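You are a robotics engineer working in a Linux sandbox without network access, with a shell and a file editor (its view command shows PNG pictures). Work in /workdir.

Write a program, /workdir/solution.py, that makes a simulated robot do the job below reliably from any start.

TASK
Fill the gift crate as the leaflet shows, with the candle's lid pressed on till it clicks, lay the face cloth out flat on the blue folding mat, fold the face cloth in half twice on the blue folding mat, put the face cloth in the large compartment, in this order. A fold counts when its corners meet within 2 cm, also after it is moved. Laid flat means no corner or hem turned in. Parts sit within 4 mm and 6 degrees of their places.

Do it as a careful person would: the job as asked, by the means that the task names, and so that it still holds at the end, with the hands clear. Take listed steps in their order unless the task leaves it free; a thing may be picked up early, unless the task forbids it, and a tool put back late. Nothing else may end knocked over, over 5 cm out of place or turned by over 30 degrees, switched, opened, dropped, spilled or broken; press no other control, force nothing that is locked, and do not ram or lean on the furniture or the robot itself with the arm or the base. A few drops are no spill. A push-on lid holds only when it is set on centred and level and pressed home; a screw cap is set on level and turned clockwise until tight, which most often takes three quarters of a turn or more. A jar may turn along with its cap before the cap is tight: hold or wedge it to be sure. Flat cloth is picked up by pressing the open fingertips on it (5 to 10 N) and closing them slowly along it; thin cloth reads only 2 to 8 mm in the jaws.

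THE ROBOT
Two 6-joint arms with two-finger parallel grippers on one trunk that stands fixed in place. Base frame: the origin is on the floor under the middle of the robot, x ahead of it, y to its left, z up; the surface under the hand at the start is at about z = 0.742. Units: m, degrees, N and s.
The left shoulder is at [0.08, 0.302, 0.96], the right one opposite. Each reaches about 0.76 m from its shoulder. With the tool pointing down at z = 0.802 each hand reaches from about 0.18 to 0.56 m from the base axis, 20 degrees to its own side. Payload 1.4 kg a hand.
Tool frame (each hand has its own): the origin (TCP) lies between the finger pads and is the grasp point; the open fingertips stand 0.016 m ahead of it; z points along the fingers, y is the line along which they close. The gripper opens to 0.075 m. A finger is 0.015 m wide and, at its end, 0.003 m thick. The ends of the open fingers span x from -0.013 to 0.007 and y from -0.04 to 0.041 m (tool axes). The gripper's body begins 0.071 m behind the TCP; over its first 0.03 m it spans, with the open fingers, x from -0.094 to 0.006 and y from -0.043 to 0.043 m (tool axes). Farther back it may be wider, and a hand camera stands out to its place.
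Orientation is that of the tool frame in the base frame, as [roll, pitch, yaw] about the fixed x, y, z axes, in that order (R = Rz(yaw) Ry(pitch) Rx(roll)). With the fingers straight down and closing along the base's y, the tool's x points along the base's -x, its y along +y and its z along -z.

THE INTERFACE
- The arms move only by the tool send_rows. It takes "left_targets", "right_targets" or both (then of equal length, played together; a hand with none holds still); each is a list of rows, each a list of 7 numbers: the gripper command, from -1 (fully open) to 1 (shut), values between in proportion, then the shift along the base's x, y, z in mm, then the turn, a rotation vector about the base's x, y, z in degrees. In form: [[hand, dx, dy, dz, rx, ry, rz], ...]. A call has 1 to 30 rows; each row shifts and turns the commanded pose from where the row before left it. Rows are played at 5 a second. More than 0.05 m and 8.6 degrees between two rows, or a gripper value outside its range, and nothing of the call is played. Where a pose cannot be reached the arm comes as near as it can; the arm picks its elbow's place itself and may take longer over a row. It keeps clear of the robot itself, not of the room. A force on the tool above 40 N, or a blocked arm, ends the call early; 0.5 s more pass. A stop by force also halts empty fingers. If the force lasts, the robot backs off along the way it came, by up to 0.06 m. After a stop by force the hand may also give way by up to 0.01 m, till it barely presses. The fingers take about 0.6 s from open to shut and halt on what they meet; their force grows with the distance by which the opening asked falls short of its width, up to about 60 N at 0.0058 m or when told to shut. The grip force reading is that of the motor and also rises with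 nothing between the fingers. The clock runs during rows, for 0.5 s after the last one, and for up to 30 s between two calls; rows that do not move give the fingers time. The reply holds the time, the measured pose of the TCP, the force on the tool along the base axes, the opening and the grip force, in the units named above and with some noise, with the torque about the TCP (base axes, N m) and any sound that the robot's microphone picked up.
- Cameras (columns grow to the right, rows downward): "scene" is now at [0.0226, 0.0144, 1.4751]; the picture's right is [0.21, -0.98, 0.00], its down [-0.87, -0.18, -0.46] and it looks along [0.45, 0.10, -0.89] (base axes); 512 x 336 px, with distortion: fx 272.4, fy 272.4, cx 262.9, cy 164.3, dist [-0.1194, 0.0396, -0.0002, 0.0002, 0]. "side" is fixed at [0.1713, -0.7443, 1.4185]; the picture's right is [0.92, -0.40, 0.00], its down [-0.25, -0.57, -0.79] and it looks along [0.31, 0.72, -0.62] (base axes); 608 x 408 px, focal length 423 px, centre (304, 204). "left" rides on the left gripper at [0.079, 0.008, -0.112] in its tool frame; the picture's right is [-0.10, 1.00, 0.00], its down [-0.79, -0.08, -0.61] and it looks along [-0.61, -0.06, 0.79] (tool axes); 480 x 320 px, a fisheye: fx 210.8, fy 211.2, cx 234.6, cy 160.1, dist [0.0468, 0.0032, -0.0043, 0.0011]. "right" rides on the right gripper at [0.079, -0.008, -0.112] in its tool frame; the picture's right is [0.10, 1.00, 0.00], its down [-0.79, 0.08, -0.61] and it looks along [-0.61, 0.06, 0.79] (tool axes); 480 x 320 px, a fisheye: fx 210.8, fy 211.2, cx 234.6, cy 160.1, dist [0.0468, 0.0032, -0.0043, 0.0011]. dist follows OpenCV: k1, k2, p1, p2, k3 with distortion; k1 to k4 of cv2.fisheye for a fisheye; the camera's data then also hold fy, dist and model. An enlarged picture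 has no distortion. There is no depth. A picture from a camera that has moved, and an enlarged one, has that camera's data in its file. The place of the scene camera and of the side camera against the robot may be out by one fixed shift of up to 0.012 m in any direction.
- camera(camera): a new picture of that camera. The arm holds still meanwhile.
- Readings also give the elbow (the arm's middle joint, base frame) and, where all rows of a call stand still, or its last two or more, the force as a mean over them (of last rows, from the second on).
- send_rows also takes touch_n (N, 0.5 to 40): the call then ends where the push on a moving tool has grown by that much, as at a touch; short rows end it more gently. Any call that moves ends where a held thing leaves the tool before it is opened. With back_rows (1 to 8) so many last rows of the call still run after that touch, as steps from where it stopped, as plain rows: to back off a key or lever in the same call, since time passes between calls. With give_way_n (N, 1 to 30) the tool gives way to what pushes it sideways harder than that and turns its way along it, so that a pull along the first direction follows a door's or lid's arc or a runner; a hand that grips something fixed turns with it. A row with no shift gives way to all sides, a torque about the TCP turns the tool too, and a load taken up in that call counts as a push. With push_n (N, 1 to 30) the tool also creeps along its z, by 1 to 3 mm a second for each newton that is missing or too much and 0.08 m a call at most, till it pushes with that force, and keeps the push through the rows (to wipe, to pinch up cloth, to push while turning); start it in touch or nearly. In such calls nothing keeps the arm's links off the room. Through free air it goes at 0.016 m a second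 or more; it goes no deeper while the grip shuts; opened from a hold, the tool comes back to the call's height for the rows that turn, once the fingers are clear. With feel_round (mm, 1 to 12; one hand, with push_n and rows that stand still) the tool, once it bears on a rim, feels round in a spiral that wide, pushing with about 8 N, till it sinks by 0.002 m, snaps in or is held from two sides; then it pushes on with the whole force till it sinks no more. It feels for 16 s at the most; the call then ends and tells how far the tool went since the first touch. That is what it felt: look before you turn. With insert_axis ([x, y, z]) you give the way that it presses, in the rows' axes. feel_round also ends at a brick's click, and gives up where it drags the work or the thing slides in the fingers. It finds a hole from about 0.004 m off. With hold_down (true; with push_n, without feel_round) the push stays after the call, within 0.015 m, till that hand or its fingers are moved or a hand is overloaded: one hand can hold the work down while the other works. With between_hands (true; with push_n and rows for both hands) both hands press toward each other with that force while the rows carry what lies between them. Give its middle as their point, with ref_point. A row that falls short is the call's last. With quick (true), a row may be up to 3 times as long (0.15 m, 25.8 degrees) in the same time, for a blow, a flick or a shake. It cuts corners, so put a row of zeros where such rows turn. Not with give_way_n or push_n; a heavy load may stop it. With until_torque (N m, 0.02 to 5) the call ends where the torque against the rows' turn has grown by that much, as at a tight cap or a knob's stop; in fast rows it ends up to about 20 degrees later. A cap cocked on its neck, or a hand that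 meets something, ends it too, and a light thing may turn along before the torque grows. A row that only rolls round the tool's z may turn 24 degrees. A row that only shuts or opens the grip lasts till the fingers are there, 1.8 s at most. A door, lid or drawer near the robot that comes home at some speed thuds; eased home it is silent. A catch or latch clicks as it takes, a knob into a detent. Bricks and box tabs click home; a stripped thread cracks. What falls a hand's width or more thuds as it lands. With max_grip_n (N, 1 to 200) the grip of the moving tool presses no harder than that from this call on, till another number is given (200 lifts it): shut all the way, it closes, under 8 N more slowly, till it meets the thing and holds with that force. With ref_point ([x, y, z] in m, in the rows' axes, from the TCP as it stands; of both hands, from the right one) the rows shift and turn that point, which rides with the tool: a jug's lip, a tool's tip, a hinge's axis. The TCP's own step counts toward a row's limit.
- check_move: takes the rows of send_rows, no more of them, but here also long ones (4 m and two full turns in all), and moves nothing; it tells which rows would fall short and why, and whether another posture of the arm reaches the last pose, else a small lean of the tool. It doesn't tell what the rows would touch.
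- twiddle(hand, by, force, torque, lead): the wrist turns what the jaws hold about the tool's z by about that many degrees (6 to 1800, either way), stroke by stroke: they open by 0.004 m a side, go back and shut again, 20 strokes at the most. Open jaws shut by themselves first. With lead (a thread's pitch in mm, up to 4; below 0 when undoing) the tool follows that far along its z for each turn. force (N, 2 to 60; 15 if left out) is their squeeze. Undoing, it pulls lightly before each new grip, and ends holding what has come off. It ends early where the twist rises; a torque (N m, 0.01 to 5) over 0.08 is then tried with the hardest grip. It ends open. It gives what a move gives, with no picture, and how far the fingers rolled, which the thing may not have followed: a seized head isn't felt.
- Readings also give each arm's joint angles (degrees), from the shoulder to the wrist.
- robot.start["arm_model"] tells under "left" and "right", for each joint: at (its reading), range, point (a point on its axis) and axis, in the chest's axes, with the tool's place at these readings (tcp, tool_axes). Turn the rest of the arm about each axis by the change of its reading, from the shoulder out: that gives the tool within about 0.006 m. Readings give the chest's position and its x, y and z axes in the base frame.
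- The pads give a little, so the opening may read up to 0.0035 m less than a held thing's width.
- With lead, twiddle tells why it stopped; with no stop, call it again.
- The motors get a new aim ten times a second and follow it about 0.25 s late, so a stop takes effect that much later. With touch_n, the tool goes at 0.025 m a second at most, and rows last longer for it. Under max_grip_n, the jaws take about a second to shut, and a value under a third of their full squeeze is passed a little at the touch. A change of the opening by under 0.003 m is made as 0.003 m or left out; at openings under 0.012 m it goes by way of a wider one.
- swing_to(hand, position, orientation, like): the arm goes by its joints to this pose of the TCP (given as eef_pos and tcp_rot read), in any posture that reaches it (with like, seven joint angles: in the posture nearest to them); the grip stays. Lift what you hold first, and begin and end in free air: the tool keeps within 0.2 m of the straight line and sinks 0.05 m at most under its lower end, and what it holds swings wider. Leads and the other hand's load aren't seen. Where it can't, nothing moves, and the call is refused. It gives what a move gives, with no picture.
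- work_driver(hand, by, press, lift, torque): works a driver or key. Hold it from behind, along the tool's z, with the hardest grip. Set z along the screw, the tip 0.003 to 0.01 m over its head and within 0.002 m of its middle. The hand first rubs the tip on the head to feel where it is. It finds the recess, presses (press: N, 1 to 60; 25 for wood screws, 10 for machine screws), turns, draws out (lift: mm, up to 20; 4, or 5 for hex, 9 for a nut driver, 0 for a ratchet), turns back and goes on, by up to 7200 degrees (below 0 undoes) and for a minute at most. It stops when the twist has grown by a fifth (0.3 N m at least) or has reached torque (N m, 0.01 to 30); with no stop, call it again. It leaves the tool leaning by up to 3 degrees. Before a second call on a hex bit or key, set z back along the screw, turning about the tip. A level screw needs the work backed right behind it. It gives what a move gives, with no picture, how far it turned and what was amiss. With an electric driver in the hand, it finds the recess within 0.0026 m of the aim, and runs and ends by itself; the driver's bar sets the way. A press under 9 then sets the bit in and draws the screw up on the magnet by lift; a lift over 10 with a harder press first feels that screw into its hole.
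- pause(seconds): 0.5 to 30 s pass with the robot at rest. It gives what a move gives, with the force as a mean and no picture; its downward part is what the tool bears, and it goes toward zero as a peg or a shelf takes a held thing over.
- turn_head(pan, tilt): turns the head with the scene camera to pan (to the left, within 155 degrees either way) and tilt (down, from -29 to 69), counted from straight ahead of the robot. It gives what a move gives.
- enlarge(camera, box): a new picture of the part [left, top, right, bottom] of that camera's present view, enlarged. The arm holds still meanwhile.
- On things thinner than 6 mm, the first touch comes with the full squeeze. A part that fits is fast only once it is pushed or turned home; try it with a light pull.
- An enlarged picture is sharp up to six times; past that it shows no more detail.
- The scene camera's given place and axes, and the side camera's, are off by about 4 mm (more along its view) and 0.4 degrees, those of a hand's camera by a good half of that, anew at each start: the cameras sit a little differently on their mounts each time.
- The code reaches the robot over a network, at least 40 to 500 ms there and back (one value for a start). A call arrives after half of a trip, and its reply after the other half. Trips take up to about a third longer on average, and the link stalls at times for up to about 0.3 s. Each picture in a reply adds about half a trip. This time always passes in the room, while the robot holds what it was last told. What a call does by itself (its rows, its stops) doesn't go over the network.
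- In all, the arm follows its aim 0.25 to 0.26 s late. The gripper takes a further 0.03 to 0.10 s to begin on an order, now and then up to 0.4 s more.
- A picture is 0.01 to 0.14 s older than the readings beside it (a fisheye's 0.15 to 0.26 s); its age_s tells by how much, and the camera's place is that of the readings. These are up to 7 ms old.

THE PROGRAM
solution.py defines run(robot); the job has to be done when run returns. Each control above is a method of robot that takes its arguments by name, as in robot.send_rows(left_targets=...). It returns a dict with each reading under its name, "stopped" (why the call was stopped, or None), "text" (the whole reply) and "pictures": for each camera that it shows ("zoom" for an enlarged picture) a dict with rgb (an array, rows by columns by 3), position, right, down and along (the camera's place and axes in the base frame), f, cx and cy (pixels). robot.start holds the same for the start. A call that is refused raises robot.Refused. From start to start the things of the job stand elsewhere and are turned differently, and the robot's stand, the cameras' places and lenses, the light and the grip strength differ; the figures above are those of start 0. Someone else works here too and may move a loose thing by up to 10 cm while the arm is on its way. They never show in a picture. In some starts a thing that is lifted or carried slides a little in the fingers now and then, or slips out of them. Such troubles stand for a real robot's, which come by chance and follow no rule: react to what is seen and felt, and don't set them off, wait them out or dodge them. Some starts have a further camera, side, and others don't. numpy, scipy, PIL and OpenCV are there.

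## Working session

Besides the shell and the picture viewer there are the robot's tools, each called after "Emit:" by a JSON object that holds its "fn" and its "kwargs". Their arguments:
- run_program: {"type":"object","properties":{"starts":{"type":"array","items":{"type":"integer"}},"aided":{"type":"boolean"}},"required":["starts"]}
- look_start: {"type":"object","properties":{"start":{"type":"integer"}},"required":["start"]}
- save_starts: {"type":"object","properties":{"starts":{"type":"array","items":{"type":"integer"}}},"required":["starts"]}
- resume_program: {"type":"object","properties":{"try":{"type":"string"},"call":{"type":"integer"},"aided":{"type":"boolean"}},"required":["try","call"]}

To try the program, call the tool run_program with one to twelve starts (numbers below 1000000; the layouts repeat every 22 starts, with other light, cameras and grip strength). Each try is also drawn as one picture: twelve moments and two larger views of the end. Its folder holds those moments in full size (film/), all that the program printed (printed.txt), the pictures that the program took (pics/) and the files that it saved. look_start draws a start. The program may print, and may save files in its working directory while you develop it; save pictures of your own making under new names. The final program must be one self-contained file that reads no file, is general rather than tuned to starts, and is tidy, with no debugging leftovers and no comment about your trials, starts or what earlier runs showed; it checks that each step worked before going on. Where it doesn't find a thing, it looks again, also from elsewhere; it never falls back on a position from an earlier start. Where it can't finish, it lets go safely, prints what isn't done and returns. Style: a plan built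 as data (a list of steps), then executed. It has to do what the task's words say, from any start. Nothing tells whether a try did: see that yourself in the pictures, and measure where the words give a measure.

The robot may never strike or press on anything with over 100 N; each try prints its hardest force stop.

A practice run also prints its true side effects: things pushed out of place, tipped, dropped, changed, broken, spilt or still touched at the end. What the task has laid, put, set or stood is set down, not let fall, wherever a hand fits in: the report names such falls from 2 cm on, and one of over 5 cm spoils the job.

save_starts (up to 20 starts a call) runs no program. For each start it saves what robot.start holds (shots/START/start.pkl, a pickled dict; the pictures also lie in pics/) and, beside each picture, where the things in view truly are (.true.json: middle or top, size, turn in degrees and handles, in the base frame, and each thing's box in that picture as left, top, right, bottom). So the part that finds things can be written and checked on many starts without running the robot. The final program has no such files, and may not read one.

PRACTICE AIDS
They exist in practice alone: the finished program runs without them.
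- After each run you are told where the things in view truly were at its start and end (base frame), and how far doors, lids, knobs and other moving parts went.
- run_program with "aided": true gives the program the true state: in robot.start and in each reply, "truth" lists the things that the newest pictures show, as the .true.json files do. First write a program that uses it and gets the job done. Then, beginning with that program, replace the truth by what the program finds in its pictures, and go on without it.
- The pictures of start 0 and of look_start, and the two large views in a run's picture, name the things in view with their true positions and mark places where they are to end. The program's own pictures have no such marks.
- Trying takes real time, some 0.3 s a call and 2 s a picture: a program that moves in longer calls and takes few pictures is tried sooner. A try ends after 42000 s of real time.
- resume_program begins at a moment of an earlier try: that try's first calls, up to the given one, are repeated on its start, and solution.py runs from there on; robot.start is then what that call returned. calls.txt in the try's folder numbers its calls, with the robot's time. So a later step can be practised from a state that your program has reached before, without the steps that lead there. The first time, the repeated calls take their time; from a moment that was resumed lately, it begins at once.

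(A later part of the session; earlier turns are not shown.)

```bash
cd /workdir; cat src/g_crate.py src/j_main.py
```

```text
# ---------------------------------------------------------------- filling the crate

@dataclass
class Fit:
    """Where a part belongs in its host's frame, how deep its seat is, how the hand may be tilted, the way in,
    and the force in newtons that presses it home.

    Each point of the way says how far the part's low edge is ahead of the side of the mouth and how deep in it,
    in millimetres, and the part's slant and yaw in degrees. The low edge dips in short of that side and is pushed
    against it, which the soft wrist allows; then the part is brought level.
    """
    host: str
    place: Pose
    depth: float
    tilts: tuple
    way: tuple
    force: float = 8


FITS = {
    "divider": Fit("crate", level((0.066, 0, CRATE_FLOOR), 90), 0.040, (-20, 30),
                   ((-2, 6, 5, 0), (6, 7, 5, 0), (6, 9, 1.5, 0), (6, 10, -1, 0),
                    (6, 11, -1.5, 1.2), (6, 12, -2, -1.2), (3, 15, -1, 0))),
    "insert": Fit("crate", level((0.1022, 0, CRATE_FLOOR), -90), 0.040, (0, 45),
                  ((-4, 6, 5, 0), (4, 7, 5, 0), (4, 9, 1.5, 0), (3, 13, -1, 0))),
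    "lid": Fit("candle", Pose((0, 0, 0.0365)), 0.0075, (15, 35), ((-3, 3.5, -12, 0), (1, 4.5, -12, 0), (2, 4.5, -4, 0), (1, 5.5, 0, 0)), 28),
    **{name: Fit("insert", Pose((x / 1000, 0, 0.012)), 0.014, (30, 40),
                 ((-0.15 * radius, 3.5, 18, 0), (2, 5.5, 18, 0), (3, 5.5, 18, 0), (3, 8, 0, 0)), 28 if name == "candle" else 8)
       for name, (x, radius) in HOLES.items()}}

GRIP_FORCE = 40
CRATE_LEEWAY = 0.043


class Packer:
    """Puts the parts in their places. The right hand seats them; what it can't take as it lies goes by way of the mat."""

    def __init__(self, bench):
        self.bench, self.rig, self.parts = bench, bench.rig, bench.parts
        self.presses = self.slides = 0
        self.crate_spot = self.carry = None

    def pack(self, name):
        part, trouble = self.parts[name], None
        self.rig.snapped, self.presses, self.slides = False, 0, 0
        for _ in range(14):
            try:
                if trouble:
                    self.free_hands()
                    self.bench.find(self.parts["crate"])
                    self.bench.find(part, self.goal(part))
                trouble = None
                if not self.is_home(part):
                    self.advance(part)
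                if self.is_home(part):
                    part.seated_in = self.parts[FITS[name].host]
                    if part.round:
                        part.pose = self.goal(part).at_height(part.pose.p[2])
                    return
            except Failed as failure:
                trouble = failure
                print(f"{name}: {trouble}")
        raise trouble or Failed(f"the {name} does not sit in its place")

    def goal(self, part):
        fit = FITS[part.name]
        return self.parts[fit.host].pose @ fit.place

    def entering(self, part, goal, onward, ahead, dip, slant, yaw=0):
        """The part's pose at a point of its way into the goal."""
        fit = FITS[part.name]
        turn = about(UP, yaw) @ about(np.cross(UP, onward), slant)
        edge = onward * part.half[0] * np.sign(fit.way[0][2])
        return Pose(goal.p + (fit.depth - dip / 1000) * UP + ahead / 1000 * onward + edge - turn @ edge, turn @ goal.R)

    def entries(self, part, goal):
        """The part's poses right over the goal, ready to enter it with one or the other end first."""
        ways = [self.parts["crate"].pose.R[:, 0]] * 2 if part.round else [goal.R[:, 0], -goal.R[:, 0]]
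        return stack([self.entering(part, goal, onward, 0, -10, FITS[part.name].way[0][2]) for onward in ways])

    def is_home(self, part):
        if part.name == "lid":
            return self.rig.snapped
        off, top = self.goal(part).inv() @ part.pose, 2 * part.middle
        turn = 0 if part.round else abs(wrap(off.yaw, 180 if part.name == "divider" else 360))
        return norm(off(top) - top) < 0.0045 and abs(off.p[2]) < 0.0035 and max(off.lean, turn) < 4

    def stages(self, part):
        """Poses on a free spot of the mat that both hands reach well."""
        mat, things = self.bench.mat, self.bench.things(part)
        spots = mat([(x, y, 0) for x in np.arange(-0.11, 0.1, 0.02) for y in np.arange(-0.1, 0.1, 0.02)])
        room = np.min([thing.distance(spots + 0.01 * UP) for thing in things], 0)
        spot = spots[np.argmin(norm(spots[:, :2] - (0.37, 0)) - 3 * np.minimum(room, 0.11))]
        poses = [level(spot, yaw) for yaw in ([0] if part.round else range(0, 360, 60))]
        if part.round and part.pose.lean > 45:
            poses += [part.resting(spot, pose.R) for pose in resting_poses(part, True)[::4]]
        return poses

    def advance(self, part):
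        """Takes the part one stretch toward its place, or first slides what is out of reach nearer."""
        bench, fit, crate = self.bench, FITS[part.name], self.parts["crate"]
        off = self.goal(part).inv() @ part.pose
        # the candle sits so tight that pulling it out again would take the insert along
        if part.round and norm(off.p[:2]) < 0.005 and off.p[2] < 0.7 * fit.depth and (self.presses < 2 or part.name == "candle"):
            self.press(part)
            return
        planner = Planner(part, bench.arms, bench.things(part))
        if part.name == "divider":
            unhindered = Planner(part, bench.arms, [])
            self.crate_spot = self.crate_spot or crate.pose

            def cost_with_crate_at(pose):
                goal = pose @ fit.place
                if norm(pose.p - self.crate_spot.p) > CRATE_LEEWAY and pose is not crate.pose:
                    return np.inf
                return pose.angle_to(crate.pose) / 3 + unhindered.rate("right", goal, self.entries(part, goal))[0].min()

            if self.slide(crate, cost_with_crate_at):
                return
        if self.slide(part, planner.cost_to_take):
            return
        goal = self.goal(part)
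        carry = self.carry = planner.carry(goal, self.entries(part, goal), fit.tilts, self.stages(part))
        if carry is None:
            raise Failed(f"there is no way to take the {part.name} as it lies")
        self.pick(part, carry)
        self.presses = 0
        if carry.final:
            self.seat(carry.arm, self.parts[fit.host].pose.inv() @ carry.place)
        else:
            self.set_down(carry.arm, carry.place)

    def approach(self, arm, part, grip, width):
        """Brings the hand over the grip and finds the part anew with the hand's own camera."""
        tool = part.pose @ grip
        centres, radii, _ = HAND_BALLS[arm.hand]
        rise = part.pose(part.hull)[:, 2].max() + 0.015 - (tool(centres)[:, 2] - radii).min()
        self.bench.hover(arm, tool.raised(max(rise, 0.03)), width)
        view = self.rig.look(arm.hand, part.pose(part.hull) if part.round else None, 0.02)
        leeway = doubt(4, 4 if part.round else 2, 0.3, 2 * part.shows_yaw(part.pose))
        if not self.bench.accept(part, track(view, part, part.pose, leeway, self.bench.things())):
            raise Failed(f"the {part.name} is no longer where it was")
        tool = part.pose @ grip
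        self.rig.guide(arm, [tool.raised(max(rise - 0.01, 0.02)), tool], ease=3)
        if norm(arm.pose.p - tool.p) > 0.007:
            raise Failed(f"the hand did not get to the {part.name}")

    def slide(self, part, cost_at):
        """Draws the part over the table with shut fingertips, if that brings it into easier reach."""
        mat = Part("mat", "mat", [box(*1000 * MAT_HALF, (-5, 0))], pose=self.bench.mat)
        plan = plan_slide(part, self.bench.arms, self.bench.things(part) + [mat], cost_at, 3 + 3 * self.slides)
        if plan is None:
            return False
        self.slides += 1
        arm, tool, shift, end = plan
        self.approach(arm, part, part.pose.inv() @ tool, 0.0)
        tool, way, steps = arm.aim, unit(shift), np.arange(0.003, 0.03, 0.001)
        gaps = hand_clearance(arm.hand, stack([tool.shifted((step - 0.003) * way) for step in steps]), 0, [part])[0]
        drawn = tool.shifted(shift + steps[np.argmax(gaps <= 0)] * way)
        self.rig.guide(arm, drawn, 0.07)
        short, eased = np.clip((drawn.p - arm.pose.p) @ way, 0, 0.015), drawn.shifted(-0.006 * way)
        self.rig.guide(arm, [drawn.shifted(short * way), eased, eased.raised(0.035)], 0.07, rows=2)
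        self.bench.settle(part, end)
        self.bench.find(part)
        return True

    def pick(self, part, carry):
        arm, hold = carry.arm, carry.hold
        self.approach(arm, part, carry.grip, hold.width + hold.spare)
        self.rig.grip({arm.hand: 0.0}, max_grip_n=GRIP_FORCE)
        if not max(hold.width - 0.008, 0.0015) < arm.opening < hold.width + 0.004:
            raise Failed(f"the jaws did not close on the {part.name}")
        # the jaws centre the part and turn it square to themselves
        slack = (part.pose @ carry.grip).twist_to(arm.pose) * (1, 0, 1, 0, 1, 0)
        arm.load, arm.held = part, carry.grip.nudged(slack).inv()

    def measure_load(self, arm, view, leeway, slack=0.8):
        """Finds how the load truly lies in the jaws. It can slide along the pads and turn about their normal."""
        part, axes = arm.load, arm.pose.R
        if arm.opening < 0.0015:
            raise Failed(f"the {part.name} has slipped out of the jaws")
        guess = arm.pose @ arm.held
        swing = np.r_[np.cross(axes[:, 1], guess(part.middle) - arm.pose.p), axes[:, 1]] * np.radians(1)
        freedoms = np.array([np.r_[axes[:, 0], 0, 0, 0] / 1000, np.r_[axes[:, 2], 0, 0, 0] / 1000, swing])
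        slack = doubt(slack, slack, 0.6 * slack, 0 if part.round else slack)
        near, far = (track(view, part, guess, freedoms.T @ np.diag(np.square(sizes)) @ freedoms + slack, self.bench.things())
                     for sizes in (np.multiply(leeway, (1, 1, 1.5)), np.minimum(np.multiply(leeway, (3, 3, 9)), 9)))
        sighting = far if far.quality > near.quality + 0.12 else near
        if sighting.quality > 0.4:
            arm.held = arm.pose.inv() @ sighting.pose
        part.pose = arm.pose @ arm.held

    def sight(self, arm, place, leeway, host=None):
        """Measures the load in the jaws, and the host under it. Returns whether the host is where it was."""
        part, things, found = arm.load, self.bench.things(), True
        hull = (arm.pose @ arm.held)(part.hull)
        around = place.p + np.array([(x, y, 0.012) for x in (-0.025, 0.025) for y in (-0.045, 0.045)])
        view = self.rig.look(arm.hand, np.r_[hull, around] if part.round else None, 0.01)
        edge_on = part.name == "divider"
        self.measure_load(arm, view, 0 if edge_on else leeway)
        if host:
            uncertainty = doubt(1.5 * leeway, 0.75 * leeway, 0.2, 0 if host.round else leeway / 2)
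            sighting = track(view, host, host.pose, uncertainty, things)
            if sighting.quality < SURE:
                farther = track(view, host, host.pose, uncertainty + doubt(5, 0, 2 * host.round, 0), things)
                sighting = farther if farther.quality > max(sighting.quality, LIKELY) + 0.12 else sighting
            found = sighting.quality > LIKELY
            if found:
                crate = self.parts["crate"]
                self.bench.settle(crate, crate.pose.shifted(sighting.pose.p - host.pose.p))
                self.bench.settle(host, sighting.pose)
        if edge_on:
            view = self.rig.look("scene", np.r_[hull, place(part.hull)], 0.04)
            if host and found:
                view.pose = host.pose @ track(view, host, host.pose, doubt(2, 0, 0, 0.5), things).pose.inv() @ view.pose
            self.measure_load(arm, view, max(leeway, 1.5), slack=0.3 if host else 1.5)
        return found

    def set_down(self, arm, place):
        self.bench.hover(arm, place.raised(0.02) @ arm.held.inv())
        self.sight(arm, place, 1.5)
        self.rig.guide(arm, [place.raised(height) @ arm.held.inv() for height in (0.012, -0.0005)], 0.05, ease=2)
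        self.let_go(arm)

    def let_go(self, arm):
        """Opens the jaws as far as there is room, and rises clear of what they held."""
        part, tool = arm.load, arm.pose
        part.pose, arm.load = tool @ arm.held, None
        widths = np.minimum(arm.opening + np.array([0.016, 0.012, 0.009, 0.006]), FULL_OPENING)
        things = self.bench.things() if part.holes else self.bench.things(part)
        room = hand_clearance(arm.hand, stack([tool] * len(widths)), widths, things)[0]
        self.rig.grip({arm.hand: widths[np.argmax(np.minimum(room, 0.001))]})
        self.rig.guide(arm, tool.raised(part.pose(part.hull)[:, 2].max() + 0.01 - tool(TIP)[2]))

    def free_hands(self):
        """After a mishap: sets down what is still held, and lifts both hands clear."""
        self.rig.call("pause", seconds=0.5)
        for arm in self.bench.arms.values():
            if arm.load and arm.opening < 0.0015:
                arm.load.pose, arm.load = None, None
            if not arm.load and arm.width == 0:
                self.rig.grip({arm.hand: min(arm.opening + 0.012, FULL_OPENING)})
            if arm.pose.p[2] < 0.88:
                self.rig.move({arm.hand: arm.aim.raised(0.88 - arm.pose.p[2])}, 0.12)
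            self.rig.take_bearings(arm)
        for arm in self.bench.arms.values():
            if arm.load:
                spot = self.stages(arm.load)[0].p
                places = stack([arm.load.resting(spot, about(UP, yaw) @ self.carry.place.R) for yaw in range(0, 360, 10)])
                costs = awkwardness(arm, places @ arm.held.inv(), arm.opening + 0.016, self.bench.things(arm.load), 0.02)
                self.set_down(arm, places[costs.argmin()])

    def seat(self, arm, place):
        """Lines the load up by eye over its place in the host's frame, and works it in from a slant."""
        part, fit, rig = arm.load, FITS[arm.load.name], self.rig
        host, rear = self.parts[fit.host], self.parts["crate"].pose.R[:, 0]
        onward = rear if part.round else (host.pose @ place).R[:, 0] * (1 if arm.held.R[0, 0] > 0 else -1)
        back, _, slant, _ = fit.way[0]

        def tool(*point):
            return self.entering(part, host.pose @ place, onward, *point) @ arm.held.inv()

        def sunk():
            self.sight(arm, host.pose @ place, 1 if part.round else 2, None if host.round else host)
            off = (host.pose @ place).inv() @ part.pose
            high = off.p[2] + (0 if part.round else abs(off.R[2, 0]) * part.half[0])
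            return (fit.depth - high) * (norm(off.p[:2]) < 0.008)

        self.bench.hover(arm, tool(back, -18, slant))
        if not self.sight(arm, host.pose @ place, 2, host):
            raise Failed(f"the {host.name} is no longer where it was")
        for attempt in range(6):
            last = stack([tool(0, 1000 * fit.depth - 4, 0)])
            if awkwardness(arm, last, arm.opening, self.bench.things(part), 0)[0] == np.inf:
                raise Failed(f"the {part.name} has shifted too far in the jaws")
            aside = 0.0004 * attempt * direction(137 * attempt)
            for _ in range(3):
                rig.guide(arm, tool(back, -5, slant).shifted(aside), 0.06, ease=3)
                rig.come_to_rest(arm)
                self.sight(arm, host.pose @ place, 0.7, host)
                if norm((part.pose.p - tool(back, -5, slant)(arm.held.p) - aside)[:2]) < 0.0015:
                    break
            rig.guide(arm, [tool(*point).shifted(aside) for point in fit.way], 0.04, rows=2, rest=1)
            if sunk() > (0.002 if host.round else 0.003):
                bias = (0.0005 * onward + 0.0012 * rear) * (not host.round)
                rig.guide(arm, tool(0, 1000 * fit.depth + 1.5, 0).shifted(bias), 0.05, ease=2)
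                if sunk() > max(fit.depth - 0.006, 0.003):
                    break
            rig.guide(arm, arm.aim.raised(tool(0, -10, 0).p[2] - arm.aim.p[2]), 0.08, ease=2)
            self.sight(arm, host.pose @ place, 2, host)
        else:
            raise Failed(f"the {part.name} did not go in")
        self.let_go(arm)
        if host.round:
            self.press(part)
        else:
            self.inspect(part)

    def press(self, part):
        """Presses on the part's top with shut fingertips, toward its high side."""
        arm = self.bench.arms["right"]
        top = part.pose(2 * part.middle) - 0.07 * at_height(part.pose.R[:, 2], 0)
        out = bearing(top - arm.chain.base)
        axes = [attitude(out, tilt, roll) for tilt in range(10, 41, 5) for roll in range(-90, 91, 30)]
        tools = stack([Pose(top - R @ TIP, R) for R in axes])
        things = self.bench.things(part, self.parts["candle"])
        tool = tools[np.argmin(awkwardness(arm, tools.raised(-0.008), 0, things, 0.03) + 20 * tools.R[:, 2, 2])]
        self.approach(arm, part, part.pose.inv() @ tool, 0.0)
        tool = arm.aim
        self.rig.play({arm.hand: []}, 12, push_n=FITS[part.name].force + min(2 * self.presses, 2), insert_axis=[0, 0, -1])
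        self.presses += 1
        self.rig.move({arm.hand: tool.raised(0.05)}, 0.1)
        self.rig.take_bearings(arm)
        self.inspect(part)

    def review(self, part):
        """Finds how the part and all that it sits in truly lie; returns whether the part shows."""
        guesses, lean = [part.pose], 0
        if part.name in FITS:
            self.review(self.parts[FITS[part.name].host])
            guesses, lean = [self.goal(part), part.pose], 1.5
        if part.round and part.seated_in:
            return True
        return self.bench.accept(part, self.bench.close_look(part, guesses, doubt(2.5, lean, lean, 0 if part.round else 1)))

    def inspect(self, part):
        self.bench.travel({})
        if not self.review(part) and not (part.name == "lid" and self.rig.snapped):
            raise Failed(f"the {part.name} is not seen in its place")


# ---------------------------------------------------------------- the job

GIFTS = ("lip balm", "lotion", "shower gel", "candle", "bath salts")
SETBACKS = 4


@dataclass
class Step:
    """A step of the job. Its action checks its own result; if that fails, the job goes on so many steps back."""
    words: str
    action: callable
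    back: int = 0


def make_plan(bench, packer, folder):
    return [
        Step("calibrate the cameras and arms on the folding mat", bench.calibrate),
        Step("find the crate and what goes in it", bench.survey),
        Step("slide the divider into its slots", partial(packer.pack, "divider")),
        Step("lay the cork insert behind the divider", partial(packer.pack, "insert")),
        Step("find the gifts again", bench.survey),
        *(Step(f"stand the {name} in its hole", partial(packer.pack, name)) for name in GIFTS),
        Step("press the lid on the candle till it clicks", partial(packer.pack, "lid")),
        Step("lay the face cloth out flat on the mat", folder.spread),
        Step("fold the face cloth in half", partial(folder.fold, 1), back=1),
        Step("fold the face cloth in half again", partial(folder.fold, 2), back=2),
        Step("put the face cloth in the large compartment", folder.stow, back=3),
    ]


def run(robot):
    bench = Bench(robot)
    packer, folder = Packer(bench), Folder(bench)
    plan, done, setbacks = make_plan(bench, packer, folder), 0, 0
    while done < len(plan) and setbacks < SETBACKS:
        step = plan[done]
        try:
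            step.action()
            done += 1
        except Failed as failure:
            print(f"Could not {step.words}: {failure}")
            done, setbacks = done - step.back, setbacks + 1
            try:
                packer.free_hands()
                bench.travel({})
            except Failed as failure:
                print(f"Could not clear the hands: {failure}")
    print("Not done: " + "; ".join(step.words for step in plan[done:]) if done < len(plan) else "All steps are done.")
```

```bash
cd /workdir; cat src/h_outline.py src/i_cloth.py
```

```text
# ---------------------------------------------------------------- seeing the cloth

CLOTH_SIDE = 0.276
CLOTH_THICKNESS = 0.004
ENDS = {"far": 1.0, "near": -1.0}


@dataclass
class Corner:
    """A corner of the cloth's outline, the way it points, and its flaw: under 1 where it is sharp and square."""
    point: np.ndarray
    outward: np.ndarray
    flaw: float


class Outline:
    """The outline of the cloth in one picture: a point every millimetre, counter-clockwise seen from above."""

    def __init__(self, view, z):
        mask = largest_blob(cv2.GaussianBlur(np.float32(view.mask("cloth")), (0, 0), 1) > 0.5)
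        if mask.sum() < 300:
            raise Failed("the face cloth is not to be seen")
        contour = max(cv2.findContours(np.uint8(mask), cv2.RETR_EXTERNAL, cv2.CHAIN_APPROX_NONE)[0], key=len)[:, 0]
        points = view.on_plane(ndimage.gaussian_filter1d(np.float64(contour), 1, 0, mode="wrap"), z)
        way = np.cumsum(norm(points - np.roll(points, 1, 0)))
        self.points = np.stack([np.interp(np.arange(0, way[-1], 0.001), way, x, period=way[-1]) for x in points.T], 1)
        self.openness = cv2.contourArea(np.float32(self.points[:, :2])) / CLOTH_SIDE ** 2
        self.middle = self.points.mean(0)
        self.normals = np.cross(unit(self.ahead(3) - self.ahead(-3)), UP)
        beside = view.project(self.points + 0.005 * self.normals)
        self.free = view.lookup(~view.fingers, beside)
        self.corners = self.find_corners()

    def ahead(self, millimetres):
        return np.roll(self.points, -millimetres, 0)

    def turning(self, near, far):
        """The angle by which the outline turns between its stretches so far before and behind each point."""
        before, after = self.ahead(-near) - self.ahead(-far), self.ahead(far) - self.ahead(near)
        return wrap(bearing(after.T) - bearing(before.T))

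    def find_corners(self):
        tight, wide = self.turning(0, 6), self.turning(5, 20)
        hidden = ndimage.uniform_filter1d(np.float64(~self.free), 41, mode="wrap")
        flaws = np.maximum(68 - tight, 0) / 15 + ((wide - 88) / 25) ** 2 + ((self.turning(20, 45) - 95) / 65) ** 2 + 5 * hidden
        outward = unit(unit(self.ahead(-5) - self.ahead(-25)) + unit(self.ahead(5) - self.ahead(25)))
        peaks = (tight == ndimage.maximum_filter1d(tight, 25, mode="wrap")) & (wide > 35)
        return [Corner(self.points[i], outward[i], flaws[i]) for i in np.flatnonzero(peaks)]

    def quad(self):
        """The four outermost corners of a cloth that lies about square to the robot, by end and side."""
        points = {(end, hand): self.points[np.argmax(self.points @ (x, y, 0))] for end, x in ENDS.items() for hand, y in SIDE.items()}
        quad = {}
        for (end, hand), point in points.items():
            sides = [unit(point - other) for key, other in points.items() if (key[0] == end) != (key[1] == hand)]
            flaw = min((corner.flaw for corner in self.corners if norm(corner.point - point) < 0.006), default=9)
            quad[end, hand] = Corner(point, unit(sum(sides)), flaw)
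        return quad

    def measures(self, depth, width, tolerance):
        """Whether the outline is a rectangle of these shares of the cloth's side."""
        far_left, far_right, near_left, near_right = (corner.point for corner in self.quad().values())
        sides = norm(np.array([far_left - near_left, far_right - near_right, far_left - far_right, near_left - near_right]))
        return (np.abs(sides - CLOTH_SIDE * np.repeat((depth, width), 2)).max() < tolerance
                and abs(self.openness - depth * width) < 0.06)

    def nearest(self, point):
        return self.points[np.argmin(norm(self.points - point))]

    def shift_in(self, view, point):
        """How far off the edge near the point shows in another picture; None if it isn't there any more."""
        near = np.flatnonzero(self.free & (norm(self.points - point) < 0.06))[::3]
        steps = np.arange(-0.012, 0.0121, 0.001)
        shifts = np.array([(x, y, 0) for x in steps for y in steps])
        evidence = (2.0 * view.mask("cloth") - 1) * ~view.fingers
        votes = np.concatenate([np.sign(depth) * view.lookup(evidence, view.project(
            shifts[:, None] + (self.points - depth * self.normals)[near])) for depth in (-0.005, -0.0015, 0.0015, 0.005)], 1)
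        scores = votes.sum(1) / (np.abs(votes).sum(1) + 5) - 8 * norm(shifts)
        return shifts[scores.argmax()] if scores.max() > 0.35 else None


# ---------------------------------------------------------------- handling the cloth

HOVER = 0.07
PINCH_FORCE = 8
IRONING_WIDTH = 0.024
IRONING_LENGTH = 0.045
TURNS = (0, -15, 15, -30, 30, -45, 45)
TUNE = dict(wide=0.054, lean=45, lean2=45, inset2=0.4, bite2=0.034, pulled=0.8, short2=0.003, bite4=0.04, inset4=0.5)


@dataclass
class Nip:
    """A pinch: where the outer finger meets the cloth's edge, the way into the cloth, and how much of it is gathered.

    The inner finger stays on its spot, the anchor, while the outer one pushes the edge up into a ridge against it.
    """
    edge: np.ndarray
    inward: np.ndarray
    bite: float
    layers: int = 1

    def __post_init__(self):
        self.thickness = self.layers * CLOTH_THICKNESS
        self.width = self.bite + max(0.008, self.thickness)
        self.anchor = at_height(self.edge + self.bite * self.inward, MAT_Z)
        self.facing = bearing(-self.inward)
        self.lean = -np.degrees(np.arcsin(self.thickness / self.width))
        self.station = Station(self.anchor - self.width / 2 * self.inward, self.facing, self.lean, (9, 0), self.width)

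    def stroke(self, points, facing, lean):
        """Stations from this pinch through the points, turning on the way to the facing and the lean."""
        way = np.cumsum(norm(np.diff([self.anchor] + points, axis=0)))
        stations = [Station(point, self.facing + min(1, 2 * share) * wrap(facing - self.facing),
                            self.lean + share * (lean - self.lean), (30, 45)) for point, share in zip(points, way / way[-1])]
        stations[-1].width = IRONING_WIDTH
        return [self.station] + stations


def corner_nip(corner, turn):
    """A pinch on the corner that closes along its diagonal, or turned from that by up to 45 degrees."""
    hem = about(UP, 135 * np.sign(turn)) @ corner.outward
    return Nip(corner.point + abs(turn) / 2250 * hem, about(UP, turn) @ -corner.outward, 0.036 - abs(turn) / 7500)


def folding(nip, onto, lean):
    """Stations that carry the pinched edge over in an arc and lay it on the edge opposite."""
    arc = ((0.05, 0.03), (0.22, 0.078), (0.5, 0.1), (0.78, 0.075), (0.95, 0.035), (1, 2 * nip.thickness + 0.003))
    points = [nip.anchor + share * (onto.anchor - nip.anchor) + height * UP for share, height in arc]
    return nip.stroke(points, bearing(onto.inward), lean)


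@dataclass
class Stroke:
    """What one hand does with the cloth: its pinch, its poses from there on, and how wide it opens at the end.

    On the last stretch it is open and irons out the ridge that it held.
    """
    cost: float
    arm: Arm
    nip: Nip
    poses: list
    release: float


def cheapest(strokes):
    """The cheapest of the strokes, or the first that is easy."""
    best = None
    for stroke in strokes:
        best = stroke if best is None or stroke.cost < best.cost else best
        if best.cost < 1.2:
            break
    return best


class Folder:
    """Spreads, folds and stows the face cloth."""

    def __init__(self, bench):
        self.bench, self.rig, self.arms = bench, bench.rig, bench.arms
        self.crate = bench.parts["crate"]
        self.outline = None

    def spread(self):
        for attempt in range(12):
            self.look(1)
            if self.lies_in(1):
                return
            stalled = attempt % 4 == 3 and self.outline.openness < 0.8
            self.perform(not stalled and self.by_two_corners() or self.by_one_corner(attempt))
        raise Failed("the face cloth does not come out flat")

    def fold(self, layers):
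        """Folds the cloth, which lies in so many layers, in half."""
        for _ in range(4):
            self.perform(self.first_fold() if layers == 1 else self.second_fold(), onto_itself=True)
            self.look(2 * layers)
            if self.lies_in(2 * layers):
                return
            if not self.lies_in(layers):
                break
        raise Failed("the corners of the face cloth do not meet")

    def stow(self):
        for _ in range(4):
            self.perform(self.stowing())
            self.look(4)
            beyond = np.abs(self.crate.pose.local(self.outline.points)[:, :2] - COMPARTMENT[:2]).max()
            if beyond < 0.115 and 0.17 < self.outline.openness < 0.33:
                return
            if not self.lies_in(4):
                break
        raise Failed("the face cloth does not lie folded in the large compartment")

    def look(self, layers):
        """Takes the cloth's outline from the head, with the hands out of the way."""
        self.bench.fixtures["heap"].pose = None
        self.bench.find(self.crate)
        z = MAT_Z + layers * CLOTH_THICKNESS / 2
        for pan in (0, 35, -35):
            try:
                rough = Outline(self.rig.turn_head(pan, HEAD_TILT) if pan else self.rig.look("scene"), z)
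                self.outline = Outline(self.rig.look("scene", rough.points, 0.03), z)
                return
            except Failed:
                continue
            finally:
                if pan:
                    self.rig.turn_head(0, HEAD_TILT)
        raise Failed("the face cloth is not to be seen")

    def lies_in(self, layers):
        """Whether the cloth lies on the mat in so many flat layers."""
        outline, corners = self.outline, self.outline.quad().values()
        beyond = (np.abs(self.bench.mat.local(outline.points)[:, :2]) - MAT_HALF).max()
        if layers == 1:
            return outline.measures(1, 1, 0.016) and beyond < 0.003 and max(corner.flaw for corner in corners) < 2.5
        return beyond < 0.05 and (outline.measures(0.5, 1, 0.016) if layers == 2 else outline.measures(0.52, 0.52, 0.03))

    def by_two_corners(self):
        """The strokes that lay the cloth out by two corners, or first bring one of these within reach; or None."""
        for corners, over in self.hems()[:3]:
            strokes = [self.laying(hand, corners[hand], over) for hand in HANDS]
            worst = max(strokes, key=lambda stroke: stroke.cost)
            side, base, corner = SIDE[worst.arm.hand], worst.arm.chain.base, corners[worst.arm.hand]
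            x = np.clip(corner.point[0], 0.3, 0.42)
            spot = np.array([x, base[1] - side * np.sqrt(0.48 ** 2 - (x - base[0]) ** 2), MAT_Z])
            if worst.cost > 2.2 and (corner.point - spot)[1] * side < 0.02 and norm(corner.point - spot) > 0.02:
                stroke = self.trailing(corner, [(corner.point + spot) / 2 + 0.02 * UP, spot + 0.007 * UP])
                if stroke.cost < np.inf:
                    return [stroke]
            if worst.cost < np.inf:
                return strokes
        return None

    def by_one_corner(self, attempt):
        """The stroke that hangs the cloth from one corner and trails it across the mat, which bares other corners."""
        corners = sorted(self.outline.corners, key=lambda corner: corner.flaw + corner.outward @ direction(137 * attempt) / 2)
        points = list(self.bench.mat([(-0.02, 0.16, 0.33), (-0.02, 0.04, 0.13), (-0.02, -0.08, 0.007)]))
        strokes = (self.trailing(corner, [at_height(corner.point, MAT_Z + 0.15)] + points) for corner in corners)
        return next(([stroke] for stroke in strokes if stroke.cost < np.inf), [])

    def hems(self):
        """Pairs of sharp corners that may be the ends of one hem, best first.

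        Each comes as a corner for each hand, and whether the cloth turns over when it is laid out by them.
        """
        corners, hems = self.outline.corners, []
        for i, first in enumerate(corners):
            between = np.inf
            for second in corners[i + 1:] + corners[:i]:
                flaw, gap = max(first.flaw, second.flaw), second.point - first.point
                if (flaw < min(2.5, between - 0.3) and 0.13 < norm(gap) < 1.07 * CLOTH_SIDE and abs(gap[1]) > 0.08
                        and np.cross(gap, self.outline.middle - first.point)[2] > 0):
                    over = gap[1] < 0
                    # what a fold or a lay has left undone has its free corners at the near end
                    rank = first.flaw + second.flaw - 3 * abs(gap[1]) + over * (0.4 if self.outline.openness > 0.9 else -0.4)
                    hems.append((rank, dict(zip(HANDS, (first, second) if over else (second, first))), over))
                between = min(between, second.flaw)
        return [hem[1:] for hem in sorted(hems, key=lambda hem: hem[0])]

    def plan(self, hand, nip, stations, onward, cost=0.0, release=IRONING_WIDTH):
        last = stations[-1]
        ironed = Station(last.point + IRONING_LENGTH * onward, last.facing, last.lean, last.give, last.width)
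        effort, poses = plan_stroke(self.arms[hand], stations + [ironed], self.bench.things())
        return Stroke(cost + effort, self.arms[hand], nip, poses, release)

    def laying(self, hand, corner, over):
        """The stroke that hangs the cloth from this corner over the mat's near edge and draws it to the far one."""
        mat, side = self.bench.mat, SIDE[hand]
        place = Corner(mat((CLOTH_SIDE / 2 - 0.01, side * (CLOTH_SIDE / 2 + 0.004), 0)), mat.R @ unit((1, side, 0)), 0)

        def stroke(turn):
            nip, end = corner_nip(corner, turn), corner_nip(place, -turn if over else turn)
            x, y, _ = mat.local(end.anchor)
            lay = list(mat([(-0.13, y, 0.3), (-0.17, y, 0.29), (-0.165, y, 0.25), (-0.11, y, 0.19),
                            (0, y, 0.1), (x - 0.03, y, 0.035), (x, y, CLOTH_THICKNESS + 0.003)]))
            lift = [nip.anchor + 0.04 * UP, at_height(0.6 * nip.anchor + 0.4 * lay[0], MAT_Z + 0.2)]
            return self.plan(hand, nip, nip.stroke(lift + lay, end.facing + 180 * over, 45 * over), -end.inward,
                             abs(turn) / 15, IRONING_WIDTH if over else TUNE["wide"])

        return cheapest(map(stroke, TURNS[:5]))

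    def trailing(self, corner, points):
        """The stroke of either hand that lifts the corner and trails it through the points."""
        way = unit(at_height(points[-1] - points[-2], 0))

        def stroke(hand, turn):
            nip = corner_nip(corner, turn)
            facing = nip.facing + np.clip(wrap(bearing(way) + turn - nip.facing), -45, 45)
            return self.plan(hand, nip, nip.stroke([nip.anchor + 0.02 * UP] + points, facing, 0), way, abs(turn) / 45, TUNE["wide"])

        return cheapest(stroke(hand, turn) for turn in TURNS for hand in HANDS)

    def first_fold(self):
        """The strokes that lay the far corners on the near ones."""
        quad = self.outline.quad()

        def stroke(hand, turn):
            nip, onto = corner_nip(quad["far", hand], turn), corner_nip(quad["near", hand], -turn)
            return self.plan(hand, nip, folding(nip, onto, TUNE["lean"]), -onto.inward, abs(turn) / 10)

        return [cheapest(stroke(hand, turn) for turn in TURNS[:5]) for hand in HANDS]

    def side_nip(self, hand, share, bite, layers):
        """A pinch on the left or right edge of the folded cloth, that share of the way from its near end."""
        quad = self.outline.quad()
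        near, far = quad["near", hand].point, quad["far", hand].point
        return Nip(self.outline.nearest(near + share * (far - near)), SIDE[hand] * np.cross(unit(far - near), UP), bite, layers)

    def second_fold(self):
        """The stroke that lays the right end on the left one, which leaves the crease toward the crate."""
        nip, onto = self.side_nip("right", TUNE["inset2"], TUNE["bite2"], 2), self.side_nip("left", TUNE["inset2"], TUNE["bite2"] + TUNE["short2"], 2)
        return [min((self.plan(hand, nip, folding(nip, onto, TUNE["lean2"]), -onto.inward) for hand in HANDS),
                    key=lambda stroke: stroke.cost)]

    def stowing(self):
        """The stroke that takes the folded cloth by its crease and trails it over the crate's wall."""
        nip, crate = self.side_nip("right", TUNE["inset4"], TUNE["bite4"], 4), self.crate.pose
        points = [nip.anchor + 0.05 * UP, nip.anchor + 0.11 * UP - 0.05 * nip.inward]
        points += list(crate([COMPARTMENT + (0.14 * (TUNE["inset4"] - 0.5), y, z) for y, z in ((0.085, 0.115), (0.005, 0.08), (-0.027, 0.045), (-0.035, 0.016))]))
        return [self.plan("right", nip, nip.stroke(points, crate.yaw - 90, -10), UP)]

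    def perform(self, strokes, onto_itself=False):
        """Carries the strokes out as far as they go, and leaves the hands clear."""
        if max((stroke.cost for stroke in strokes), default=np.inf) == np.inf:
            raise Failed("there is no way to take the face cloth as it lies")
        try:
            self.pinch(strokes, onto_itself)
            self.carry(strokes, onto_itself)
            self.let_go(strokes)
        except Failed as failure:
            print(f"face cloth: {failure}")
        self.free_hands()

    def pinch(self, strokes, onto_itself):
        """Finds the edge anew from each hand, presses the open fingertips on it and closes them slowly."""
        rig = self.rig
        self.bench.travel({s.arm.hand: s.poses[0].raised(HOVER) for s in strokes},
                          {s.arm.hand: s.nip.width for s in strokes}, ease=4)
        tools = {}
        for s in strokes:
            rig.come_to_rest(s.arm)
            shift = self.outline.shift_in(rig.look(s.arm.hand), s.nip.edge)
            if shift is None:
                raise Failed("it is no longer where it was")
            tools[s.arm.hand] = s.poses[0].shifted(shift)
        self.bear_down(tools)
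        shut = {s.arm.hand: s.arm.aim.shifted(s.nip.inward * (s.nip.width / 2 - s.nip.thickness)) for s in strokes}
        felt = [np.clip(s.arm.pose(TIP)[2] - s.poses[0](TIP)[2], -0.004, 0.004) for s in strokes]
        if rig.move(shut, rows=6, widths=dict.fromkeys(shut, 0.0), rest=1):
            rig.grip(dict.fromkeys(shut, 0.0))
        if any(s.arm.opening < 0.0015 + 0.0025 * np.log2(s.nip.layers) for s in strokes):
            rig.move({hand: tool.raised(0.005) for hand, tool in tools.items()}, rows=3,
                     widths={s.arm.hand: s.nip.width for s in strokes})
            raise Failed("the jaws did not get hold of it")
        # where the inner fingers have not stayed on their spots, they have pulled the whole cloth along
        pulled = TUNE["pulled"] * onto_itself * np.mean([s.arm.pose(TIP) - shut[s.arm.hand](TIP) for s in strokes], 0)
        for s, height in zip(strokes, felt):
            s.poses = [s.arm.pose.raised(0.005)] + [pose.shifted(at_height(pulled, height)) for pose in s.poses[1:]]

    def bear_down(self, tools):
        """Lowers the open fingertips to these poses, and on till they press. An arm is stiffer the nearer its hand is."""
        arms = {hand: self.arms[hand] for hand in tools}
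        idle = {hand: arm.force[2] for hand, arm in arms.items()}
        give = {hand: norm((tools[hand].p - arm.chain.base)[:2]) ** 2 / 300 for hand, arm in arms.items()}
        ways = {hand: [tool.raised(0.015), tool.raised(0.003 - PINCH_FORCE * give[hand])] for hand, tool in tools.items()}
        if self.rig.move(ways, 0.1, 2, rest=2, max_grip_n=200):
            raise Failed("a hand was stopped on its way to it")
        for _ in range(3):
            missing = {hand: PINCH_FORCE + idle[hand] - arm.force[2] for hand, arm in arms.items()}
            if max(map(abs, missing.values())) < 2.5:
                break
            self.rig.move({hand: arm.aim.raised(-np.clip(missing[hand] * give[hand], -0.004, 0.006))
                           for hand, arm in arms.items()}, rest=2)

    def carry(self, strokes, onto_itself):
        """Takes the hands through their poses.

        If the cloth slips from one of them, the other still lays it down; a fold that is not nearly done it takes back.
        """
        stopped = self.rig.move({s.arm.hand: s.poses[1:-1] for s in strokes}, 0.15, ease=2)
        if not stopped:
            return
        self.rig.call("pause", seconds=0.5)
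        if all(s.arm.opening < 0.001 for s in strokes):
            raise Failed(stopped)
        print(f"face cloth: {stopped}")
        last = len(strokes[0].poses) - 2
        reached = np.argmin([norm(pose.p - strokes[0].arm.pose.p) for pose in strokes[0].poses[:last]])
        for s in strokes:
            back = s.poses[reached::-1] + [s.poses[0].shifted(-IRONING_LENGTH * s.nip.inward)]
            s.poses = back if onto_itself and reached < last - 2 else s.poses[reached + 1:]
        stopped = self.rig.move({s.arm.hand: s.poses[:-1] for s in strokes}, 0.15, ease=2)
        if stopped:
            raise Failed(stopped)

    def let_go(self, strokes):
        """Opens the jaws and draws the trailing finger over the ridge that they held."""
        self.rig.move({s.arm.hand: s.poses[-2].toward(s.poses[-1], (s.release - IRONING_WIDTH) / 2 / IRONING_LENGTH) for s in strokes},
                      rows=2, rest=1, widths={s.arm.hand: s.release + s.nip.thickness / 2 for s in strokes})
        self.rig.move({s.arm.hand: s.poses[-1] for s in strokes}, 0.06,
                      widths={s.arm.hand: IRONING_WIDTH + s.nip.thickness / 2 for s in strokes})

    def free_hands(self):
        """Lowers what cloth is still held, opens the jaws and lifts the hands clear."""
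        rig = self.rig
        holding = {hand: arm.aim.at_height(MAT_Z + 0.07) for hand, arm in self.arms.items()
                   if arm.width == 0 and arm.opening > 0.001 and arm.pose.p[2] > MAT_Z + 0.09}
        if holding:
            rig.move(holding, 0.12)
        shut = {hand: arm.opening + IRONING_WIDTH for hand, arm in self.arms.items() if arm.width == 0}
        if shut:
            rig.grip(shut)
        low = {hand: arm.aim.at_height(MAT_Z + 0.11) for hand, arm in self.arms.items() if arm.aim.p[2] < MAT_Z + 0.1}
        if low:
            rig.move(low, 0.15)
        for arm in self.arms.values():
            rig.take_bearings(arm)
```

```bash
cd /workdir/dev; cat x.py job.py clothlog.py; wc -l instr.py mock.py mockc.py spots.py; cat ed.py; cat spots.py
```

```text
from clothlog import *
VAR=[dict(),dict(inset2=.55),dict(lean=20,lean2=20),dict(inset2=.55,inset4=.35),dict(lean2=20,inset2=.5,bite4=.032),dict(bite2=.04)]
def whole(rec,seconds=900,troubles=9):
    b=begin(rec,seconds,troubles); say=log_cloth(rec,b); B=S.Bench; w=rec.wrap
    for n in('spread','fold','stow'): w(S.Folder,n,pre=lambda f,*a,n=n:(rec.log(n.upper(),*a),save_state(rec,b)))
    w(S.Packer,'pack',pre=lambda k,n:save_state(rec,b))
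    def once(r): S.Bench=B; return b
    S.Bench=once; S.run(rec)
@trial
def run(rec):
    v=VAR[START%6]; S.TUNE.update(v); rec.log('VAR',v); whole(rec)
from instr import *
S=load(); globals().update({k:v for k,v in S.__dict__.items() if not k.startswith('__')})
START=int(os.getcwd().split('start')[-1]) if 'start' in os.getcwd() else 0
class Quit(BaseException): pass
def save_state(rec,b,extra=None):
    r=b.rig.robot; b.rig.robot=None
    pickle.dump((b,extra,rec.truth,rec.n),open('state_%d.pkl'%rec.n,'wb')); b.rig.robot=r; rec.log('CHECKPOINT',rec.n)
def begin(rec,seconds=1e9,troubles=99):
    ctx={}; w=instrument(S,rec,ctx); t0=rec.clock; n=[0]
    def pr(*a):
        rec.log('PRINT',*a); n[0]+=1
        if n[0]>troubles: raise Quit
    S.print=pr
    def guard(*a,**k):
        if rec.clock-t0>seconds: raise Quit
    w(S.Rig,'call',pre=guard)
    if rec.start['clock']>1:
        b,extra=restore(rec); del b.robot; b.rig.robot=rec
    else: b=S.Bench(rec)
    ctx['bench']=b; rec.wrap=w; return b
def trial(fn):
    def f(rec):
        try: fn(rec)
        except Quit: rec.log('QUIT')
    return guarded(f)
ORDER=('divider','insert','lip balm','lotion','shower gel','candle','bath salts','lid')
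from job import *
def log_cloth(rec,b,peek=True):
    w=rec.wrap; log=rec.log; mm=lambda v:(np.asarray(v)*1000).round().astype(int).tolist(); of=open('outlines.pkl','wb')
    def say(tag):
        t=rec.truth['face cloth']; log(' CLOTH',tag,mm(np.array(t['own_corners'])-rec.truth['blue folding mat']['top']),'top',round(1000*(t['top_z']-.742)),'open',t['lies_open'])
    def looked(o,f,layers=1):
        o=f.outline; say('look'); q=o.quad(); pickle.dump((rec.n,o.points,b.rig.gains['scene'],(b.rig.head_seat.p,b.rig.head_seat.R),(b.mat.p,b.mat.R)),of); of.flush()
        log('  quad',[mm(b.mat.local(q[k].point)[:2]) for k in(('near','left'),('near','right'),('far','right'),('far','left'))],'area %.2f'%o.openness,'corners',[(*mm(b.mat.local(c.point)[:2]),round(float(c.flaw),1)) for c in o.corners if c.flaw<3.5])
    w(S.Folder,'look',post=looked)
    def desc(s):
        def att(T):
            y=T.R[:,1]*np.sign(s.poses[0].R[:,1]@-s.nip.inward); return '%d/%d/%d'%(bearing(y),np.degrees(np.arcsin(y[2])),np.degrees(np.arctan2(-T.R[2,0],-T.R[2,2])))
        return '%s %.1f %s %s > %s %s'%(s.arm.hand[0],s.cost,mm(b.mat.local(s.nip.anchor)[:2]),att(s.poses[0]),mm(b.mat.local(s.poses[-2](TIP))),att(s.poses[-2])) if s.cost<np.inf else s.arm.hand[0]+' NO@%d'%(len(s.poses)-1)
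    w(S.Folder,'perform',pre=lambda f,*ss,**k:log('PERFORM',' | '.join(map(desc,ss))))
    w(S.Outline,'shift_in',post=lambda r,*a:log('  shift',None if r is None else mm(r[:2])))
    def hands(tag,pic):
        def f(*a,**k):
            ss=[x for x in a if isinstance(x,(tuple,list))][-1]
            log('  '+tag,' | '.join('%s o %.1f F %s tip %s'%(s.arm.hand[0],s.arm.opening*1000,s.arm.force.round(),mm(b.mat.local(s.arm.pose(TIP)))) for s in ss))
            if pic and peek:
                for s in ss: b.rig.look(s.arm.hand,s.arm.pose(TIP),pic)
                say(tag)
        return f
    w(S.Folder,'pinch',post=hands('pinched',.06)); w(S.Folder,'carry',post=hands('carried',.08))
    cur=[]
    w(S.Folder,'let_go',pre=lambda f,ss:cur.append(ss))
    w(S.Folder,'free_hands',pre=lambda f:cur and hands('ironed',.08)(cur.pop()))
    return say
   63 instr.py
   60 mock.py
   26 mockc.py
    9 spots.py
  158 total
def sub(f,*pairs):
    p='/workdir/'+f; s=open(p).read()
    for a,b in zip(pairs[::2],pairs[1::2]):
        if isinstance(a,tuple):
            assert s.count(a[0])==1,(f,a[0],s.count(a[0])); i=s.index(a[0]); j=s.index(a[1],i+1) if a[1] else len(s); s=s[:i]+b+s[j:]
        else:
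            assert s.count(a)==1,(f,a,s.count(a)); s=s.replace(a,b)
    open(p,'w').write(s)
"""spots.py: re-run the search on recorded survey tiles"""
from tr import *
from rp import bench_of
for d in sys.argv[1:]:
    t=time.process_time(); b=bench_of(d); b=b[0] if isinstance(b,tuple) else b; C=run_calls(d); V=[b.rig.place_camera('scene',View(unpack(C[n][2])['pictures']['zoom'],b.rig.gains['scene'])) for n in(21,22,23)]
    o=[]
    for n,p in b.parts.items():
        s,a=(best_of(spot(v,p,b.things(),u or n=='crate') for v in V) for u in(True,False)); o.append('%s %.2f%s'%(n[:4],s.quality,' WRONG %.2f lean %d'%(a.quality,a.pose.lean) if a.pose.lean>10 else ''))
    print(d,*o,'%.0fs'%(time.process_time()-t))
```

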